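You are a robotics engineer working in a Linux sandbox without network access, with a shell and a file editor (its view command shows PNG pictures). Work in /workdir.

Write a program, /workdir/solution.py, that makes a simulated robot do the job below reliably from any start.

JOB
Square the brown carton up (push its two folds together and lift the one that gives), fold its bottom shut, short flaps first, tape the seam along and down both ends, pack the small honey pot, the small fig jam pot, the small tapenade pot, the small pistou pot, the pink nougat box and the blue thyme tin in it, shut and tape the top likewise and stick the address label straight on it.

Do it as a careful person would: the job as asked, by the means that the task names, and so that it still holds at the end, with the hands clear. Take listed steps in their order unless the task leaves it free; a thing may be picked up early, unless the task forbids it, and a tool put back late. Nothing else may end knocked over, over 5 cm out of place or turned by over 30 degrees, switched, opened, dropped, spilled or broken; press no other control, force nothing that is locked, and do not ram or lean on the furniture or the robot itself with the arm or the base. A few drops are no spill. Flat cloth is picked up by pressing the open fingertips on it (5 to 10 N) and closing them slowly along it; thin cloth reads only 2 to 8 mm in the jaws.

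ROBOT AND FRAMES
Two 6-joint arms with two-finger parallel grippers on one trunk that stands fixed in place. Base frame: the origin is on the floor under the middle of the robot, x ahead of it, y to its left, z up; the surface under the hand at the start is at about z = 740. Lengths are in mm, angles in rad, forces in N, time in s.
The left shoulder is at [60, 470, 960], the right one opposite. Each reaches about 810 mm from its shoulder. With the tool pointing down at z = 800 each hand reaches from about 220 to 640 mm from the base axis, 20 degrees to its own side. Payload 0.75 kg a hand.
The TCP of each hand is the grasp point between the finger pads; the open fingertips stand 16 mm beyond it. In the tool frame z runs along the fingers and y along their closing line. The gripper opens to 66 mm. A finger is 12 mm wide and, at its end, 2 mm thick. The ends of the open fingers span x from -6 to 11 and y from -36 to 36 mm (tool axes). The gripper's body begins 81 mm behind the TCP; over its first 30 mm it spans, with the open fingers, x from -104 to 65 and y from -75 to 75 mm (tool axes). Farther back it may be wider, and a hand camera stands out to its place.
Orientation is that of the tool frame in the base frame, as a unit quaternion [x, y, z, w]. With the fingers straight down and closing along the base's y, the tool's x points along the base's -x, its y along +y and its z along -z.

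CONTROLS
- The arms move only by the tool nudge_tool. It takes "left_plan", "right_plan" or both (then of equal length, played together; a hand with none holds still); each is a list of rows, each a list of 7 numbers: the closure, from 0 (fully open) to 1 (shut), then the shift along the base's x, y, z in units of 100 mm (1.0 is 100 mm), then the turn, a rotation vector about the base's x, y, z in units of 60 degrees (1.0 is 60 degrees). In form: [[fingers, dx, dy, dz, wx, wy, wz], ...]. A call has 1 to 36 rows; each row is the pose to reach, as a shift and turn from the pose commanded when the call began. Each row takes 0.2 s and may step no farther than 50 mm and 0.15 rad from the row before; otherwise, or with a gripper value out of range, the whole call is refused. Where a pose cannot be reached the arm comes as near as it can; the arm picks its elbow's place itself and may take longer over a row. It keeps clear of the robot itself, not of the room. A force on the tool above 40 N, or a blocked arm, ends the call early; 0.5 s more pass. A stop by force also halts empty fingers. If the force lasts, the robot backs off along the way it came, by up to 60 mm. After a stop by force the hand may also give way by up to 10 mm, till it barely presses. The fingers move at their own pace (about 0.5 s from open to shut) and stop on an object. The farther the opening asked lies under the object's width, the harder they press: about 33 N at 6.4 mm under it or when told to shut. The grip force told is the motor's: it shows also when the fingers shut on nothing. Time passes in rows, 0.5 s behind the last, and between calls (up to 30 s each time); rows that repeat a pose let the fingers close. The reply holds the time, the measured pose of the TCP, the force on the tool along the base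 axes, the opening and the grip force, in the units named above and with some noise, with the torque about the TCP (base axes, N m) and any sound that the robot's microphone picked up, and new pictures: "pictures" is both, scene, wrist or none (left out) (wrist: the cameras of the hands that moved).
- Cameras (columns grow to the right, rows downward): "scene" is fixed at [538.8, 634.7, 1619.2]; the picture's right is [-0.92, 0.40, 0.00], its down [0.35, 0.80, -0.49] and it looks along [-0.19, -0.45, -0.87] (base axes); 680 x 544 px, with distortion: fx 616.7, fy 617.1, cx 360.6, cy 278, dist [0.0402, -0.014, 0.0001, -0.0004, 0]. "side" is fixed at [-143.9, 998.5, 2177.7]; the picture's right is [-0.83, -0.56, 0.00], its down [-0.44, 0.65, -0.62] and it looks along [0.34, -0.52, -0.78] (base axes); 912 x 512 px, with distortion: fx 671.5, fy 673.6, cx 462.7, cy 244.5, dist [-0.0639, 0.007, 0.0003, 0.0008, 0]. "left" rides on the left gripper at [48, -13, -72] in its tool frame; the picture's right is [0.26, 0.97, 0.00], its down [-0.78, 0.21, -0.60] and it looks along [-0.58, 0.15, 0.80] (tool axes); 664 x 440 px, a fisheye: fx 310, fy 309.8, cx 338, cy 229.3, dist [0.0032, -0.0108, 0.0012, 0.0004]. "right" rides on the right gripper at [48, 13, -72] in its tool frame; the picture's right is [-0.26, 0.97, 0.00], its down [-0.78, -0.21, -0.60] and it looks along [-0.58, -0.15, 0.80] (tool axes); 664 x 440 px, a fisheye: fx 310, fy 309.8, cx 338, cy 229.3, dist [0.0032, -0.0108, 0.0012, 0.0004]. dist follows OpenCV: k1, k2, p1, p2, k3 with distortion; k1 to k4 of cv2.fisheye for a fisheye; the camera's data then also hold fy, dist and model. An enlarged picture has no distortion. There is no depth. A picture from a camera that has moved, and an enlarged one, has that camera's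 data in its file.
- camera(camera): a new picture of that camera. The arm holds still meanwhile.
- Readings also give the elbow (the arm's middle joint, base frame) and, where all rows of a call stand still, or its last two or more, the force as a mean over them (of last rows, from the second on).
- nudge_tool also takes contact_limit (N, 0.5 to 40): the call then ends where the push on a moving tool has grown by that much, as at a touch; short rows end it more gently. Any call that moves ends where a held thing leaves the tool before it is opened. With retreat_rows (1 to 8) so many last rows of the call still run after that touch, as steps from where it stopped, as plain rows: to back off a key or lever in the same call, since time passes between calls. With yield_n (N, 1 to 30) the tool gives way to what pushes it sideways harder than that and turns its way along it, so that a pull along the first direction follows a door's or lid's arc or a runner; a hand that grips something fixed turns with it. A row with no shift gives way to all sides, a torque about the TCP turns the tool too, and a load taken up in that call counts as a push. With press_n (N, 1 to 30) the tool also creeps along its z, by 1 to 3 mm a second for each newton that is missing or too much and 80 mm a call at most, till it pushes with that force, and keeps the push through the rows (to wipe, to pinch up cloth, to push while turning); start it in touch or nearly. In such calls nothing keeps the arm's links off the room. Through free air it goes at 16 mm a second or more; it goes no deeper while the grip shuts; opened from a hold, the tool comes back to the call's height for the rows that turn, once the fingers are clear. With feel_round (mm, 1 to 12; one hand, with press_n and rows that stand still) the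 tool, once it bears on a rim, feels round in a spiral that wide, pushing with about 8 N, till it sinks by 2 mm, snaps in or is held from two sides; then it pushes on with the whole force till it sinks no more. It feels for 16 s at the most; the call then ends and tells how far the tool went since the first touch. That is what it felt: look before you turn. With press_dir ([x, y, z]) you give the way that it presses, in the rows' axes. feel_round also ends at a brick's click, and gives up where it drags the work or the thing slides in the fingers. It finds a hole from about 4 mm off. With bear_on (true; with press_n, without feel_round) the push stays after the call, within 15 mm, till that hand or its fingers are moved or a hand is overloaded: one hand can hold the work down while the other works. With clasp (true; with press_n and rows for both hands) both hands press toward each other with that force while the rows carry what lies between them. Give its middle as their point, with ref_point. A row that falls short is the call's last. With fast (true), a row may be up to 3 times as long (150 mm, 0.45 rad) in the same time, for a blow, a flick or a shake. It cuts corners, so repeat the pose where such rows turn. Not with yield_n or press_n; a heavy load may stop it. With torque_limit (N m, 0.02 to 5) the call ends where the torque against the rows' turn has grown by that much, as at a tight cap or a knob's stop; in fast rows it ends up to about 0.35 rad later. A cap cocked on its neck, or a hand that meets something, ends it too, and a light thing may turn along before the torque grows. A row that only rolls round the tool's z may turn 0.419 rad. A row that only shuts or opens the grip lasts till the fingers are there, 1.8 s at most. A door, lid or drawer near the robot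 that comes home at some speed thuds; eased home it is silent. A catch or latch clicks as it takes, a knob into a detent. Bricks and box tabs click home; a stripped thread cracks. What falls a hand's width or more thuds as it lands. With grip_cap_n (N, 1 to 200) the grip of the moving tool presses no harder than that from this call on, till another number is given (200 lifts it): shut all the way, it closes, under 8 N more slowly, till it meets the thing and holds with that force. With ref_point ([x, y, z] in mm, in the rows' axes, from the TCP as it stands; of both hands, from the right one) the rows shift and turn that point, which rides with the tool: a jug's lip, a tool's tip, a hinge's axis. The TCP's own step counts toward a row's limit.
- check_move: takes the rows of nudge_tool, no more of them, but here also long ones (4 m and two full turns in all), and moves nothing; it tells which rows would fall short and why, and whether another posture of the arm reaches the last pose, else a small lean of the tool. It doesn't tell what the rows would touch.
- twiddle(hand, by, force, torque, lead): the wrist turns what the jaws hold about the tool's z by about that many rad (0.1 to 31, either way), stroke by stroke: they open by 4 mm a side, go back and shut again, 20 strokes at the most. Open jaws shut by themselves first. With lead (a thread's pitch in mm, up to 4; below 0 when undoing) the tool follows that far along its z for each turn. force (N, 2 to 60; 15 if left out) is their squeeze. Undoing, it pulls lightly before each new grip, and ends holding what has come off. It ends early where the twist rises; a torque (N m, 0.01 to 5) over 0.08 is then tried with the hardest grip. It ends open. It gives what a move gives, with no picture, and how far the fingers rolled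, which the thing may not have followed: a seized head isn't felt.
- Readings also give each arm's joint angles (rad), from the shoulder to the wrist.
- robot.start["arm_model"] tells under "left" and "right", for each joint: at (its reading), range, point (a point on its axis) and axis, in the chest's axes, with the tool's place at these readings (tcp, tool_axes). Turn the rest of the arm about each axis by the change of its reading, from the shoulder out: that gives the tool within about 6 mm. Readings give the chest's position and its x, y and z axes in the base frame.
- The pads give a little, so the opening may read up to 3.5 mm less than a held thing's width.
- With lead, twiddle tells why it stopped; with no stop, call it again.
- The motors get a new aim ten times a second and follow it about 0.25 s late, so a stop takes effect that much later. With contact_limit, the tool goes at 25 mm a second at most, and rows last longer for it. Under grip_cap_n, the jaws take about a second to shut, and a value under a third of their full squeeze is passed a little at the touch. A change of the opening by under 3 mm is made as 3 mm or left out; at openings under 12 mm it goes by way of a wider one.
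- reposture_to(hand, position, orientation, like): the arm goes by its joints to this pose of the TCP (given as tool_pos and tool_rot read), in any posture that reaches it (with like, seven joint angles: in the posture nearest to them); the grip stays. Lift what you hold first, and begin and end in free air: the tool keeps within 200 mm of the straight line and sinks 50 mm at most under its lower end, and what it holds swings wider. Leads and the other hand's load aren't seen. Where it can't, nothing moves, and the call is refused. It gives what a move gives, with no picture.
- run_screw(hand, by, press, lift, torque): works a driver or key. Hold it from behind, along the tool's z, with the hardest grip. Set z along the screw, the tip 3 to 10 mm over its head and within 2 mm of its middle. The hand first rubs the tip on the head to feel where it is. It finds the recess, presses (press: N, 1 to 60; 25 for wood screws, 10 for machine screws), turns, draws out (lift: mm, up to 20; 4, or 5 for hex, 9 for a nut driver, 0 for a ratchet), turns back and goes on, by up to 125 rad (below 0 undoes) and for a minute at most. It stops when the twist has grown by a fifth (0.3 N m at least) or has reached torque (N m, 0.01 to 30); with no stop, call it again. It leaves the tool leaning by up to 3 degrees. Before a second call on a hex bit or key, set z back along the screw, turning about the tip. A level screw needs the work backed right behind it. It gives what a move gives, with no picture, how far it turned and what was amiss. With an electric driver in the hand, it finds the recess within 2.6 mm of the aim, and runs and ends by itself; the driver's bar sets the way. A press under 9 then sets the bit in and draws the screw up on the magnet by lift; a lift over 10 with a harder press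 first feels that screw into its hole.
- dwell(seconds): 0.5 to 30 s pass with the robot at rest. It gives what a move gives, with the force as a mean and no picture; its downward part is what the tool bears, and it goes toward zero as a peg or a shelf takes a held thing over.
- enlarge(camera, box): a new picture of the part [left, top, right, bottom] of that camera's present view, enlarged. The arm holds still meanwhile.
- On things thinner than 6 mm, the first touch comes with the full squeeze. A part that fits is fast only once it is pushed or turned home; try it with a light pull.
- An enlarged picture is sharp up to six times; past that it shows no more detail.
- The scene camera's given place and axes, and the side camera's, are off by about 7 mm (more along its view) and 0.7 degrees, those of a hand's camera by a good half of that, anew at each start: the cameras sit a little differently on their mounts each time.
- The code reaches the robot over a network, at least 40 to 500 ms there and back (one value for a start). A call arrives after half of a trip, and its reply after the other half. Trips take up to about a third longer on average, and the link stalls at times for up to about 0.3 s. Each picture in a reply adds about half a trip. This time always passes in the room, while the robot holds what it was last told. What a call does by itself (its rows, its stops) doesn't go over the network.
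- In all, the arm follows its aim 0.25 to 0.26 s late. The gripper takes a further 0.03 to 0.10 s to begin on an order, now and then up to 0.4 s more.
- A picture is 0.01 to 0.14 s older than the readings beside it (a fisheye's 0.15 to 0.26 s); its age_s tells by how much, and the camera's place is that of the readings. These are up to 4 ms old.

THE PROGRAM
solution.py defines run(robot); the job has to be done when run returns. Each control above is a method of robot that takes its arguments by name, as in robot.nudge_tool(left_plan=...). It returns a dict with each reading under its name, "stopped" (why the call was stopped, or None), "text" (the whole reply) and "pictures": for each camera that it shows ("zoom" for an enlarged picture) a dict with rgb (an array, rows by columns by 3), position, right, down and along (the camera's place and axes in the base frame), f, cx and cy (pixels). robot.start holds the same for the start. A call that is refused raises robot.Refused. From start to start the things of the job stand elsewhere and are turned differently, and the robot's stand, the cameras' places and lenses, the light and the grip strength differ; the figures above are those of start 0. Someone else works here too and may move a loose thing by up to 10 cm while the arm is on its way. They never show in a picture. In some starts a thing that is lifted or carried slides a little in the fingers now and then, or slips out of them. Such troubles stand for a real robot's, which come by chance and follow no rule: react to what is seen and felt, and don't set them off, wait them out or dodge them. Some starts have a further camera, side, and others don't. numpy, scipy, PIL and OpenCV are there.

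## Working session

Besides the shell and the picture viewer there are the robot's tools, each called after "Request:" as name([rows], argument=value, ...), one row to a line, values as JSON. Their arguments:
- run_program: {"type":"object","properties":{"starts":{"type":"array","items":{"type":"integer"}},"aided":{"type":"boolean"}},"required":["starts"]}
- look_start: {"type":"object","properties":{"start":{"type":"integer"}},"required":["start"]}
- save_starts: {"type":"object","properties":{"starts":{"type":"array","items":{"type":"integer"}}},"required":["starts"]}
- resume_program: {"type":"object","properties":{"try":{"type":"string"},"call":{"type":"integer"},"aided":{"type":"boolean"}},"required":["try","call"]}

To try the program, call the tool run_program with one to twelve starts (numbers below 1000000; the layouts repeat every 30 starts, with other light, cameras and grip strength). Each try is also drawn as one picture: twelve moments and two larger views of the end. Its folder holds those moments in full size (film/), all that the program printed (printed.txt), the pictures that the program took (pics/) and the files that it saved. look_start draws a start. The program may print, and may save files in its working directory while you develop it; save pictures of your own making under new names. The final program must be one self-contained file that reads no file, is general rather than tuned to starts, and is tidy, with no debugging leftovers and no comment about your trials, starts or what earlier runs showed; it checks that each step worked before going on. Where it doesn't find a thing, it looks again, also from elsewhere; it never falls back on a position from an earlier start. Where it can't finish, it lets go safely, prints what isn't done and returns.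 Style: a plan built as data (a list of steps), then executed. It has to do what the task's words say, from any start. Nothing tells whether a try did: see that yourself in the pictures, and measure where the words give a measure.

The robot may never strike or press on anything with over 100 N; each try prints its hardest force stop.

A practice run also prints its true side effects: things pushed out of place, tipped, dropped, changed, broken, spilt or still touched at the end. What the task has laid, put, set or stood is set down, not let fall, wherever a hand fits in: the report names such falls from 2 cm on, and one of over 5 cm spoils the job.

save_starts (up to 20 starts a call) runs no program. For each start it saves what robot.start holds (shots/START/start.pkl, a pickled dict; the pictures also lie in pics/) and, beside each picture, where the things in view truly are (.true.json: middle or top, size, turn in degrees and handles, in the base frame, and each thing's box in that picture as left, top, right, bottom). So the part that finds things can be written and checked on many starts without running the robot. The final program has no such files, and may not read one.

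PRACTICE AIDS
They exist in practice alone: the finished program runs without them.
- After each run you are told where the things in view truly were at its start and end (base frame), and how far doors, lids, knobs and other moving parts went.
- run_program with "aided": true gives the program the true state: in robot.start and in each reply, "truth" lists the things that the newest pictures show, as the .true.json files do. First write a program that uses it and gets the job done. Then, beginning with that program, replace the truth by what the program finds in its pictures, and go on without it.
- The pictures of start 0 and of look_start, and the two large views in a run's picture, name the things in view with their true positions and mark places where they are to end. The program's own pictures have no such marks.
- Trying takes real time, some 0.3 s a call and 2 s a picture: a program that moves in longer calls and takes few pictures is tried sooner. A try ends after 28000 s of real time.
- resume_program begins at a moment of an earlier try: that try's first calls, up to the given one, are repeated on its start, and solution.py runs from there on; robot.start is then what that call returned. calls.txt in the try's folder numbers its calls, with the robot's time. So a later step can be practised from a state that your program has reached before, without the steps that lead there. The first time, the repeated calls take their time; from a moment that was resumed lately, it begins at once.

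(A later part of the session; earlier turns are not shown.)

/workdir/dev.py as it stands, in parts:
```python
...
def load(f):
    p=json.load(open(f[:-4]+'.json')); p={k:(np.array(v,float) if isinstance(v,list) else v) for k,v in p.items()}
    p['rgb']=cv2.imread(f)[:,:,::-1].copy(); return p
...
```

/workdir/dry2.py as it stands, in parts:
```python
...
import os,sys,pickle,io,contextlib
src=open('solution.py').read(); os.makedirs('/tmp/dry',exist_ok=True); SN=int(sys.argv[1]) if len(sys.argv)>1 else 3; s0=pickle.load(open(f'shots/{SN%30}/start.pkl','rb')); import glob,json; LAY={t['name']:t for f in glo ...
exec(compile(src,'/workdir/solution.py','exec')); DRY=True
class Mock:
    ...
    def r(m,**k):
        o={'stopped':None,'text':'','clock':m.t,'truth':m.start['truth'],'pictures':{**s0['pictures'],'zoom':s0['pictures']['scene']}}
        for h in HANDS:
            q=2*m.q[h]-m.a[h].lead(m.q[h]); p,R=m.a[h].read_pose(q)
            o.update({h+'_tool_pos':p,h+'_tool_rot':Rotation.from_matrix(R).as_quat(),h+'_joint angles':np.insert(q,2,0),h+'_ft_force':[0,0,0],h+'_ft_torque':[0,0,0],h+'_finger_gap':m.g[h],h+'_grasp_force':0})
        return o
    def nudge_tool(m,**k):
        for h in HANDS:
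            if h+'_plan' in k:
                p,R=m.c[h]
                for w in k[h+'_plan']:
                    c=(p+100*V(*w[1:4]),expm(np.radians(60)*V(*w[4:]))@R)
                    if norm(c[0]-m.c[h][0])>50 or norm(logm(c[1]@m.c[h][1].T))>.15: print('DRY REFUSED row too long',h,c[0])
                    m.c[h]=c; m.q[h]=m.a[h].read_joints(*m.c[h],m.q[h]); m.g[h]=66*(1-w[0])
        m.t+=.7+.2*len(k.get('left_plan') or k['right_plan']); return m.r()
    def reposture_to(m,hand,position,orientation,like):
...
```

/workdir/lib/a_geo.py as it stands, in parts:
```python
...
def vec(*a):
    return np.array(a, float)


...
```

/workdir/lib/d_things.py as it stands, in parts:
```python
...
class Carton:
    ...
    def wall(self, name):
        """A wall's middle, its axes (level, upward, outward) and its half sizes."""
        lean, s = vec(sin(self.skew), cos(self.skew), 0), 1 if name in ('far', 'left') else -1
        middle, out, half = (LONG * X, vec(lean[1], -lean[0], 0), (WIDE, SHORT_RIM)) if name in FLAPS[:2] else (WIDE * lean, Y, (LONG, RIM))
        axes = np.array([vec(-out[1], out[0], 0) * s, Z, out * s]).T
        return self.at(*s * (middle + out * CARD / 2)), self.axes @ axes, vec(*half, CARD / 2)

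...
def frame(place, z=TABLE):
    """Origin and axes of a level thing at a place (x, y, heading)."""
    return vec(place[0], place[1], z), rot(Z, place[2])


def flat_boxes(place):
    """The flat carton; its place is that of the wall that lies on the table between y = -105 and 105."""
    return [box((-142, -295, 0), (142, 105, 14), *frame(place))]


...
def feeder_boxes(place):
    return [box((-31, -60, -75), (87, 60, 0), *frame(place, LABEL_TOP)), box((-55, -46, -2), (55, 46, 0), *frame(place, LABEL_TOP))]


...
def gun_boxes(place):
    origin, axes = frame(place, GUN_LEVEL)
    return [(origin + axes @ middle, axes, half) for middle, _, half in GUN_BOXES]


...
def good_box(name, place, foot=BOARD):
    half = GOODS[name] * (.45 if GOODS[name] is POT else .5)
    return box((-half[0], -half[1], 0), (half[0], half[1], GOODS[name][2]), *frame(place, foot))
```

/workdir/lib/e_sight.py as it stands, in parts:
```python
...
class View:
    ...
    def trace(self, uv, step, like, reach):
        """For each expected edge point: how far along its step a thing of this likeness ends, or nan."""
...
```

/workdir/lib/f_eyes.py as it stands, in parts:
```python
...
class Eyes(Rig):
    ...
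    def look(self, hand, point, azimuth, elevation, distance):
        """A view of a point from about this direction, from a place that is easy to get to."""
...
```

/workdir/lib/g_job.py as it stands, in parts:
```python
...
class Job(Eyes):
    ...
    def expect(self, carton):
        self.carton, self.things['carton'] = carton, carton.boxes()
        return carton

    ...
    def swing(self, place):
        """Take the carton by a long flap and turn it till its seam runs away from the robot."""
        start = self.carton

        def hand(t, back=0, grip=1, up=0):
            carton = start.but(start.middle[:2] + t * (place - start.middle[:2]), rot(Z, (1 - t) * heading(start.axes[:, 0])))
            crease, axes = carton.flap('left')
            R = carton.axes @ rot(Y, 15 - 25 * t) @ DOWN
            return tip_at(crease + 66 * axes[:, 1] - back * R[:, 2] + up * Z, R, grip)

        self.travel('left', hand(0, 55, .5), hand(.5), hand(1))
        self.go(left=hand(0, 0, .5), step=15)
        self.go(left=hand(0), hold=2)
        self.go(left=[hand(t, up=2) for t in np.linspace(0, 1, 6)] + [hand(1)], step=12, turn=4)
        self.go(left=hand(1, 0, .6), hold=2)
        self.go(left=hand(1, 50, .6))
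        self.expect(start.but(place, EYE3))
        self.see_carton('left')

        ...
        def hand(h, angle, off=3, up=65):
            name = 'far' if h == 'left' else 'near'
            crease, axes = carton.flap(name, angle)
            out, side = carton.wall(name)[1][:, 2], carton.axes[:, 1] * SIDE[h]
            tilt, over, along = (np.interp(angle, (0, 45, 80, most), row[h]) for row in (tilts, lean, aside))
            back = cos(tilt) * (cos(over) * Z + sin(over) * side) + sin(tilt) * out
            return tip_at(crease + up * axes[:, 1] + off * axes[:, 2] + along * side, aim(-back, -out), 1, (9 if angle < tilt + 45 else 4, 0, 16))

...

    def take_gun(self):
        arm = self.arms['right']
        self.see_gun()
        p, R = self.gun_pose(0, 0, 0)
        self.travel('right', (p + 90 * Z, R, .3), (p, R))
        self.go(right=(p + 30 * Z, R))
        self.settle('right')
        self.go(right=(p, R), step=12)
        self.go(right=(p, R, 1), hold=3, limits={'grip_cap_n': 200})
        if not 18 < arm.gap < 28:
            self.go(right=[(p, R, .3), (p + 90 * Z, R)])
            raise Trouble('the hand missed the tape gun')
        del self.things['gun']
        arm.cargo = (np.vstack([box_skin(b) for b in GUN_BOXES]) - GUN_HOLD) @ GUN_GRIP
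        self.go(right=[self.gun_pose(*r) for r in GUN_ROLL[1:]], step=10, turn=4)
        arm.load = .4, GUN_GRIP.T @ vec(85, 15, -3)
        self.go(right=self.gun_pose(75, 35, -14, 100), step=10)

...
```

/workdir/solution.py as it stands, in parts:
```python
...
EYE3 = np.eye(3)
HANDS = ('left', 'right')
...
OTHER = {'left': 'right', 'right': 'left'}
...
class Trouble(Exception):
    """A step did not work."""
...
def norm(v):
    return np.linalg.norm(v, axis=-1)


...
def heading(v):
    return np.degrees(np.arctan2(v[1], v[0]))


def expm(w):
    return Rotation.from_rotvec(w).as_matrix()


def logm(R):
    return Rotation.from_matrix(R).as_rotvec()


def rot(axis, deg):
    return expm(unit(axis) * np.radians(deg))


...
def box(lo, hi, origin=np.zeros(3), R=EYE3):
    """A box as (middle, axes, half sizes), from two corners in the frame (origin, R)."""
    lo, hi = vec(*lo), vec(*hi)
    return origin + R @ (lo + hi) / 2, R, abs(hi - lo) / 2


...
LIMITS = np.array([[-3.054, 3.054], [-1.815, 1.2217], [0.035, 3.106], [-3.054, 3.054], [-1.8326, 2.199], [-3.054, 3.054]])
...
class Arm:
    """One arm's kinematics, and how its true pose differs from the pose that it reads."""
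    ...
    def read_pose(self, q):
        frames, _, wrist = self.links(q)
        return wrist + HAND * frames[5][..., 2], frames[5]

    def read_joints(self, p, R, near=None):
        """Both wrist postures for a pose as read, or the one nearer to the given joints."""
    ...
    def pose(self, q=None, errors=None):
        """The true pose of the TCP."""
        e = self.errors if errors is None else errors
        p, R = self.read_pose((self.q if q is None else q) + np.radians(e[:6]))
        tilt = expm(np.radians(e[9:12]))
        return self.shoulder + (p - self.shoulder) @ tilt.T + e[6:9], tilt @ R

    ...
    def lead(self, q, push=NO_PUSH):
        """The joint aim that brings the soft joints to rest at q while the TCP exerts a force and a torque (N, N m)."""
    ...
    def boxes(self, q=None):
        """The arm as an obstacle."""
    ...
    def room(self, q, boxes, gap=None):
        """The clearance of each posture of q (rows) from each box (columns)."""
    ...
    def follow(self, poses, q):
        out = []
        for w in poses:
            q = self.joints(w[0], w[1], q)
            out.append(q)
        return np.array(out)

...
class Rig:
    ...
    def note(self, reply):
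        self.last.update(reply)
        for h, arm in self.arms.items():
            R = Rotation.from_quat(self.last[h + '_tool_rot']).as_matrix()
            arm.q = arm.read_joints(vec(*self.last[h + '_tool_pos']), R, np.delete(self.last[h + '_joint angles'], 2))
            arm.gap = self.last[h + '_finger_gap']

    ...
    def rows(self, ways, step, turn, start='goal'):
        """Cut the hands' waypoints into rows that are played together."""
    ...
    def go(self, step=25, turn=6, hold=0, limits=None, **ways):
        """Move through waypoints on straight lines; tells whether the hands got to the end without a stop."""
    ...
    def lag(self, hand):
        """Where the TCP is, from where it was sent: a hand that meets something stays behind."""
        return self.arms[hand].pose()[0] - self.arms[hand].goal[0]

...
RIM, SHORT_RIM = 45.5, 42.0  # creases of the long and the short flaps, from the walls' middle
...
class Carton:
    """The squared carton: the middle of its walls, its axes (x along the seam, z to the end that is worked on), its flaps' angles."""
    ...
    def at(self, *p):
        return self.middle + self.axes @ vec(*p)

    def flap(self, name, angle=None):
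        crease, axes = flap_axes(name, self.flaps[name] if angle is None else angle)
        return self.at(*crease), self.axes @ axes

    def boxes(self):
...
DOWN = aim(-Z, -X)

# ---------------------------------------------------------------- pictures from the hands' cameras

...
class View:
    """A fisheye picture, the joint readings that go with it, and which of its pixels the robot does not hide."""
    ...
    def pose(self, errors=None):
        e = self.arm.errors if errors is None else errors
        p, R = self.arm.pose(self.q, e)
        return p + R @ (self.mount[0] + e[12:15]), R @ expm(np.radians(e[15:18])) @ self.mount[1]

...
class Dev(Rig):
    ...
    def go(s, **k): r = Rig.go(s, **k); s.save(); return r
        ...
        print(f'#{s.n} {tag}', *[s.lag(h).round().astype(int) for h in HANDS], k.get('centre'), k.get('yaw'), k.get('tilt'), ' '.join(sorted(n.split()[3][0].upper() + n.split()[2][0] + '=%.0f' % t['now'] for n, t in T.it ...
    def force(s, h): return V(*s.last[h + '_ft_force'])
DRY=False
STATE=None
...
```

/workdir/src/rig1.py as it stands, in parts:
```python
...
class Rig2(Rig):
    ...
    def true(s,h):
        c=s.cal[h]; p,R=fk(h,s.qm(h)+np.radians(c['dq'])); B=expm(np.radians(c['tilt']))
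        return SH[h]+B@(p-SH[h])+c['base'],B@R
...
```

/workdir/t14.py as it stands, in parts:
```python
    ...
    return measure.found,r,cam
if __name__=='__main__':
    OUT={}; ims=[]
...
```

```bash
cd /workdir && cat > lib/z_dev.py <<'E'

import pickle, time, traceback
np.set_printoptions(precision=1, suppress=True, linewidth=200)
V = vec
LOOKS = dict(carton=(125, 50, 400))
def I(a): return str(np.round(np.array(a, float)).astype(int).tolist()).replace(' ', '')
class Dev(Job):
    def __init__(s, robot):
        s.n = 0; s.log = {}; s.metas = {}; s.top = False; s.gauge = np.zeros(3); s.step = 0; s.known = {}; s.tag = ''; s.trace = []
        Job.__init__(s, robot); s.note({})
        if STATE:
            arms = STATE.pop('arms'); s.__dict__.update(STATE)
            for h in HANDS: s.arms[h].__dict__.update(arms[h])
            s.note({})
    def note(s, r):
        Job.note(s, r); T = s.last.get('truth') or []
        s.now = {t['name']: t for t in (T['things'] if isinstance(T, dict) else T)}; s.known.update(s.now)
    def call(s, name, **k):
        r = Job.call(s, name, **k); s.n += 1
        extra = [l for l in r['text'].split('\n') if l and not l.startswith(('stops so far', 'stopped in', 'clock', 'left_', 'right_', 'chest', 'left joints', 'right joints'))]
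        s.trace.append(dict(n=s.n, step=s.step, name=name, t=s.last['clock'], extra=extra, truth=s.now, lag={h: s.lag(h) for h in HANDS}, pose={h: a.pose() for h, a in s.arms.items()}, gap={h: a.gap for h, a in s.arms.items()}, force={h: s.last[h + '_ft_force'] for h in HANDS}))
        if r['stopped']: print(f'   #{s.n} STOPPED', r['stopped'][:110])
        return r
    def save(s):
        s.log[s.n] = pickle.dumps({**{k: v for k, v in s.__dict__.items() if k not in ('robot', 'last', 'log', 'metas', 'trace', 'arms', 'carton', 'now')}, 'carton': s.carton and s.carton.__dict__, 'arms': {h: a.__dict__ for h, a in s.arms.items()}})
        if not DRY: pickle.dump(s.log, open('states.pkl', 'wb')); pickle.dump(s.metas, open('metas.pkl', 'wb')); pickle.dump(s.trace, open('trace.pkl', 'wb'))
    def view(s, hand):
        s.call('dwell', seconds=.5); pic = s.call('camera', camera=hand)['pictures'][hand]
        s.metas[s.n] = dict(h=hand, tag=s.tag, step=s.step, pic={k: v for k, v in pic.items() if k != 'rgb'}, truth=s.now, gauge=s.gauge, top=s.top, flat=s.flat, gun=s.gun, label=s.label, goods=dict(s.goods),
                            carton=s.carton and dict(s.carton.__dict__), **{k: {h: getattr(a, k) for h, a in s.arms.items()} for k in ('q', 'gap', 'errors', 'cargo', 'grip')})
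        return None if DRY else View(s.arms[hand], s.arms[OTHER[hand]], pic)
    def watch(s, rows):
        if not DRY: return
        Qs = {h: s.arms[h].follow(rows[h], s.arms[h].q) for h in rows}
        for h, Q in Qs.items():
            a = s.arms[h]; gap = 66 * (1 - rows[h][-1][2]) if not len(a.cargo) else 30; w = {}
            if ((Q < LIMITS[:, 0] + .03) | (Q > LIMITS[:, 1] - .03)).any() or abs(Q[:, 4]).min() < .25 or Q[:, 2].min() < .72 or abs(np.diff(Q, axis=0, prepend=a.q[None])).max() > .5: NEAR.append((s.step, h[0], 'LIMIT', int(np.degrees(min(np.minimum(Q - LIMITS[:, 0], LIMITS[:, 1] - Q).min(), abs(Q[:, 4]).min() - .25, Q[:, 2].min() - .72))), s.n, I(np.degrees(Q[[0, -1]]))))
            for name, bs in s.things.items():
                if name not in SKIP:
                    d = a.room(Q, bs, gap).min()
                    if d < 5: NEAR.append((s.step, h[0], name, round(d), s.n, ''))
            o = OTHER[h]; d = min(a.room(Q[k:k + 1], s.arms[o].boxes(Qs[o][k] if o in Qs else None), gap).min() for k in range(0, len(Q), 2))
            if d < 12: NEAR.append((s.step, h[0], 'arm', round(d), s.n, ''))
    # ---- truth in the calibrated frame
    def point(s, p): return rot(Z, s.gauge[2]) @ V(*p) + V(*s.gauge[:2], 0)
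    def place(s, name, turn=0, off=(0, 0, 0)):
        t = s.known[name]; a = t['yaw'] + turn + s.gauge[2]; return V(*(s.point(t['centre']) + rot(Z, a) @ off)[:2], a)
    def true_carton(s, k):
        ends = ('top', 'bottom') if s.top else ('bottom', 'top'); W = dict(left='front', right='back', far='right' if s.top else 'left', near='left' if s.top else 'right'); T = s.now
        def make(x): return k.but(k.middle[:2] + x[:2], rot(Z, x[2]) @ k.axes, x[3])
        def res(x):
            c = make(x); r = [x / 1000]
            for n, w in W.items():
                t = T.get('brown carton' + (f' {w} wall' if w != 'front' else ''))
                if t: r.append(c.wall(n)[0] - s.point(t['centre']))
                for e, end in zip((1, -1), ends):
                    t = T.get(f'brown carton {w} {end} flap')
                    if t: r.append(c.flap(n, 0, e)[0] - s.point(t['pivot']))
            return np.concatenate(r)
        o = least_squares(res, np.zeros(4)); c = make(o.x)
        return c.but(**{n: T[f'brown carton {w} {ends[0]} flap']['now'] for n, w in W.items() if f'brown carton {w} {ends[0]} flap' in T}), o.x, abs(o.fun).max(), len(o.fun) // 3 - 1
    def calibrate(s):
        if DRY:
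            s.things['unknown'] = []; s.flat = s.place('brown carton', 90); s.things['carton'] = flat_boxes(s.flat); return
        s.tag = 'cal'; Job.calibrate(s); t = s.place('brown carton', 90); s.gauge[2] = s.flat[2] - t[2]; s.gauge[:2] = s.flat[:2] - s.point(V(*t[:2], 0))[:2]; print('  gauge', s.flat - t)
    def survey(s):
        s.tag = 'survey'
        s.look('right', V(470, -350, 780), 180, 70, 330); s.look('left', V(430, 400, 770), 180, 70, 330)
        if DRY and 'red tape gun' not in s.known: s.known['red tape gun'] = dict(centre=V(*s.known['address label']['centre']) + (-52 - 40 * (SN % 3 - 1), -141, 0), yaw=0)
        s.label = s.place('address label', 90); s.gun = s.place('red tape gun', 0, (141.5, -50.5, 0))
        for n in GOODS: s.goods[n] = s.true_good(n); s.things[n] = [good_box(n, s.goods[n])]
        (x, y), (a, b), t = cv2.minAreaRect(np.array([p[:2] for p in s.goods.values()], np.float32))
        s.things.update(feeder=feeder_boxes(s.label), gun=gun_boxes(s.gun), board=[box((-a / 2 - 45, -b / 2 - 45, 0), (a / 2 + 45, b / 2 + 45, 8), *frame((x, y, t)))]); del s.things['unknown']
    def true_good(s, n):
        name = [m for m in s.known if n in m][0]; t = s.known[name]; return s.place(name, 90 * (t['size'][0] < t['size'][1]))
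    def see_flat(s):
        s.tag = 'flat'; o, A = frame(s.flat); s.look('right', o - 95 * A[:, 1], 150, 58, 300)
        if not DRY: p = s.place('brown carton', 90); print('  flat', I(p), 'off', p - s.flat); s.flat = p
        s.things['carton'] = flat_boxes(s.flat); return s.flat
    def see_carton(s, hand):
        s.tag = 'carton'; s.look(hand, s.carton.middle + 20 * Z, *LOOKS['carton'])
        if not DRY:
            c, x, r, n = s.true_carton(s.carton); print('  carton off', I(x), 'flaps', I(list(c.flaps.values())), f'res {r:.0f}/{n}' if r > 3 or n < 3 else ''); s.expect(c)
            if r > 15: raise Trouble('carton is not as expected')
        return s.carton
    def see_gun(s):
        s.tag = 'gun'; o, A = frame(s.gun, GUN_LEVEL); s.look('right', o + A @ V(-140, 40, 0), 150, 65, 270)
        if not DRY: p = s.place('red tape gun', 0, (141.5, -50.5, 0)); print('  gun off', I(p - s.gun), s.known['red tape gun']['tilt']); s.gun = p
        s.things['gun'] = gun_boxes(s.gun)
    def see_good(s, n):
        s.tag = 'good ' + n; s.look('left', V(*s.goods[n][:2], 780), 170, 70, 250)
        if not DRY: s.goods[n] = s.true_good(n)
        return s.goods[n]
    def check_packed(s, n):
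        s.tag = 'packed ' + n; s.view('left')
        if not DRY: t = s.known[[m for m in s.known if n in m][0]]; print('  in', I((s.point(t['centre']) - s.carton.middle) @ s.carton.axes), t['yaw'], t['tilt'])
    def see_tape(s):
        s.tag = 'tape'; s.look('left', s.carton.at(-50, 0, RIM), 150, 40, 300)
        if not DRY:
            print('  heard', s.heard, I(list(s.true_carton(s.carton)[0].flaps.values())))
            for n, t in s.now.items():
                if 'tape' in n and 'tapen' not in n and 'gun' not in n: print('  ', t)
    def see_label(s):
        s.tag = 'label'; s.look('right', V(*s.label[:2], LABEL_TOP), 160, 60, 220)
        if not DRY: s.label = s.place('address label', 90)
        return s.label
    def check_label_held(s): s.tag = 'label held'; s.view('right'); del s.things['feeder'][1:]
    def check_label(s):
        s.tag = 'label stuck'; s.look('left', s.carton.at(0, 0, RIM), 130, 60, 280)
        if not DRY: t = s.known['address label']; print('  label', I((s.point(t['centre']) - s.carton.at(0, 0, RIM)) @ s.carton.axes), t['yaw'] + s.gauge[2] - heading(s.carton.axes[:, 0]), t['tilt'], t.get('foot_top_z'))
    def other_end(s): Job.other_end(s); s.top = True
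    def park(s): Job.park(s, *HANDS)
NEAR = []; SKIP = ('carton', 'table')
def run(robot):
    g = Dev(robot)
    if isinstance(g.carton, dict): k = Carton((0, 0), EYE3); k.__dict__.update(g.carton); g.carton = k
    try:
        for g.step in range(g.step, min(LAST + 1, len(PLAN))):
            title, method, args = PLAN[g.step]; g.save(); print(f'[{g.step}] #{g.n} {g.last["clock"]:.0f}s', method); g.heard = ''
            getattr(g, method)(**args)
        g.step += 1; print(f'[end] #{g.n} {g.last["clock"]:.0f}s')
    except Trouble as e:
        print('DRY TROUBLE' if DRY else 'TROUBLE', g.step, g.n, e, [f.name for f in traceback.extract_tb(e.__traceback__)][1:]); g.n += .5
    finally: g.save()
E
cat > mk3.sh <<'E'
#!/bin/bash
# mk3.sh LAST [run call start] : dev build into solution.py (extra overrides from exp/over.py)
cd /workdir; cat lib/[a-y]_*.py lib/z_dev.py > solution.py
python3 - "$1" "$2" "$3" "$4" >> solution.py <<'P'
import sys,pickle,glob
print('DRY=False; LAST=%s'%sys.argv[1])
if not sys.argv[2]: print('STATE=None')
else:
    d=glob.glob('runs/%03d_start%s'%(int(sys.argv[2]),sys.argv[4]))[0]
    print('STATE=pickle.loads(%r)'%pickle.load(open(d+'/states.pkl','rb'))[int(sys.argv[3])])
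P
[ -f exp/over.py ] && cat exp/over.py >> solution.py
true
E
chmod +x mk3.sh
cat > dry3.py <<'E'
# dry run of solution.py on a kinematic mock: dry3.py starts... ; summary of near misses
import os,sys,pickle,io,contextlib,glob,json,time
from multiprocessing import Pool
src=open('/workdir/solution.py').read(); os.makedirs('/tmp/dry',exist_ok=True); os.chdir('/tmp/dry')
def one(SN):
    s0=pickle.load(open(f'/workdir/shots/{SN%30}/start.pkl','rb')); LAY={t['name']:t for f in glob.glob(f'/workdir/shots/{SN%30}/pics/*.true.json') for t in json.load(open(f))['things']}
    G={'SN':SN}; exec(compile(src,'/workdir/solution.py','exec'),G); G['DRY']=True; globals().update({k:v for k,v in G.items() if not k.startswith('__')})
    class Mock:
        Refused=ValueError
        def __init__(m):
            m.start=dict(s0); S=STATE or {}; m.start['truth']=list((S.get('known') or LAY).values()); m.t=0; m.a={h:Arm(h) for h in HANDS}
            if S: m.c={h:S['arms'][h]['command'] for h in HANDS}; near={h:S['arms'][h]['q'] for h in HANDS}
            else: m.c={h:(V(*s0[h+'_tool_pos']),Rotation.from_quat(s0[h+'_tool_rot']).as_matrix()) for h in HANDS}; near={h:V(0,0,0,0,1,0) for h in HANDS}
            m.q={h:m.a[h].read_joints(*m.c[h],near[h]) for h in HANDS}; m.g={h:66 for h in HANDS}; m.start.update(m.r()); m.dev=None
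        def r(m,**k):
            o={'stopped':None,'text':'','clock':m.t,'truth':m.start['truth'],'pictures':{**s0['pictures'],'zoom':s0['pictures']['scene']}}
            d=getattr(m,'dev',None)
            for h in HANDS:
                q=2*m.q[h]-(d.arms[h].lead(m.q[h],d.arms[h].push) if d else m.a[h].lead(m.q[h])); p,R=m.a[h].read_pose(q); gap=m.g[h]
                if d and gap<1:
                    _,me,ar=PLAN[d.step]
                    if me=='pack': gap=GOODS[ar['name']][1]-2
                    if h=='right' and me in('take_gun','tape','put_gun'): gap=22
                o.update({h+'_tool_pos':p,h+'_tool_rot':Rotation.from_matrix(R).as_quat(),h+'_joint angles':np.insert(q,2,0),h+'_ft_force':[0,0,0],h+'_ft_torque':[0,0,0],h+'_finger_gap':gap,h+'_grasp_force':0})
            return o
        def nudge_tool(m,**k):
            m.dev=sys._getframe(1).f_locals['self']
            for h in HANDS:
                if h+'_plan' in k:
                    p,R=m.c[h]
                    for w in k[h+'_plan']:
                        c=(p+100*V(*w[1:4]),expm(np.radians(60)*V(*w[4:]))@R)
                        if norm(c[0]-m.c[h][0])>50 or norm(logm(c[1]@m.c[h][1].T))>.15: print('DRY REFUSED row too long',h,c[0])
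                        m.c[h]=c; m.q[h]=m.a[h].read_joints(*m.c[h],m.q[h]); m.g[h]=66*(1-w[0])
            m.t+=.9+.2*len(k.get('left_plan') or k['right_plan']); return m.r()
        def reposture_to(m,hand,position,orientation,like):
            m.dev=sys._getframe(1).f_locals['self']
            m.c[hand]=(V(*position),Rotation.from_quat(orientation).as_matrix()); m.q[hand]=m.a[hand].read_joints(*m.c[hand],np.delete(like,2)); m.t+=2.5; return m.r()
        def __getattr__(m,n):
            if n=='dev': raise AttributeError
            return lambda **k:m.r()
    b=io.StringIO(); t=time.time()
    try:
        with contextlib.redirect_stdout(b): M=Mock(); run(M)
    except Exception:
        import traceback; b.write('DRY '+traceback.format_exc()[-700:].replace('\n','\nDRY '))
    return SN,[l[4:200] for l in b.getvalue().split('\n') if l.startswith('DRY')],G['NEAR'],M.t,time.time()-t
if __name__=='__main__':
    S=[int(a) for a in sys.argv[1:]] or range(30); W={}
    with Pool(2) as p: R=p.map(one,S,1)
    pickle.dump(R,open('/tmp/dry/out.pkl','wb'))
    print('sim %.0f s, cpu %.0f s'%(R[0][3],R[0][4]))
    for s,lines,near,_,_ in R:
        for l in lines: print(s,l)
        for step,h,name,d,n,more in near: w=W.setdefault((step,h,name),{}); w[s]=min(w.get(s,(99,)),(d,n,more))
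    for k in sorted(W):
        w=sorted(W[k].items(),key=lambda x:x[1]); print(*k,len(w),' '.join(f'{s}:{d[0]}' for s,d in w[:5]),'#%d'%w[0][1][1],w[0][1][2])
E
export OMP_NUM_THREADS=1 OPENBLAS_NUM_THREADS=1; ./mk3.sh 99 && time python3 dry3.py 3
```

```text
sim 884 s, cpu 31 s
6 l LIMIT 1 3:-8 #77 [[54,36,43,-8,95,53],[55,38,33,-8,103,52]]
8 r gun 1 3:-11 #123 
9 l arm 1 3:-21 #137 
9 r card 1 3:-22 #127 
15 l honey pot 1 3:-17 #199 
16 l fig jam pot 1 3:-17 #216 
17 l tapenade pot 1 3:-16 #233 
18 l pistou pot 1 3:-17 #250 
19 l board 1 3:2 #267 
19 l nougat box 1 3:-12 #268 
20 l thyme tin 1 3:-17 #286 
24 r gun 1 3:-11 #361 
25 l arm 1 3:-21 #375 
25 r card 1 3:-20 #365 
27 r feeder 1 3:-1 #404 
27 r stand 1 3:-1 #416 
real	0m31.389s
user	0m31.074s
sys	0m0.232s
```

```bash
cd /workdir && python3 - <<'E'
s=open('lib/g_job.py').read()
s=s.replace("R = carton.axes @ rot(Y, 15 - 25 * t) @ DOWN","R = carton.axes @ rot(Y, 15 - 37 * t) @ DOWN")
s=s.replace("self.go(left=hand(1, 50, .6))","self.go(left=[hand(1, 42, .6), (hand(1, 42)[0] + vec(-20, 50, 10), None)])")
open('lib/g_job.py','w').write(s)
s=open('lib/z_dev.py').read()
s=s.replace("if name not in SKIP:","if name not in SKIP and name != PLAN[s.step][2].get('name') and (name, PLAN[s.step][1]) != ('gun', 'take_gun'):")
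s=s.replace("if d < 12: NEAR","if d < 12 and PLAN[s.step][1] != 'tape': NEAR")
open('lib/z_dev.py','w').write(s)
E
export OMP_NUM_THREADS=1 OPENBLAS_NUM_THREADS=1; ./mk3.sh 10 && time python3 dry3.py
```

```text
sim 334 s, cpu 20 s
2 r LIMIT 1 5:-6 #13 [[38,61,35,6,79,37],[38,65,37,7,73,36]]
3 l fig jam pot 1 23:2 #23 
3 l honey pot 2 4:2 18:4 #23 
3 l pistou pot 1 9:5 #25 
3 l thyme tin 1 0:4 #23 
3 r LIMIT 5 2:-2 6:-2 8:-2 11:-2 25:-2 #33 [[35,19,98,51,47,4],[54,57,39,16,64,49]]
3 r feeder 3 10:-1 16:0 12:3 #23 
8 r card 1 6:-15 #125 
8 r feeder 1 24:-1 #124 
9 r card 30 6:-36 0:-22 3:-22 4:-22 7:-22 #128 
10 r card 2 6:-42 17:4 #149 
10 r feeder 1 24:-1 #151 
real	5m3.310s
user	9m58.690s
sys	0m1.026s
```

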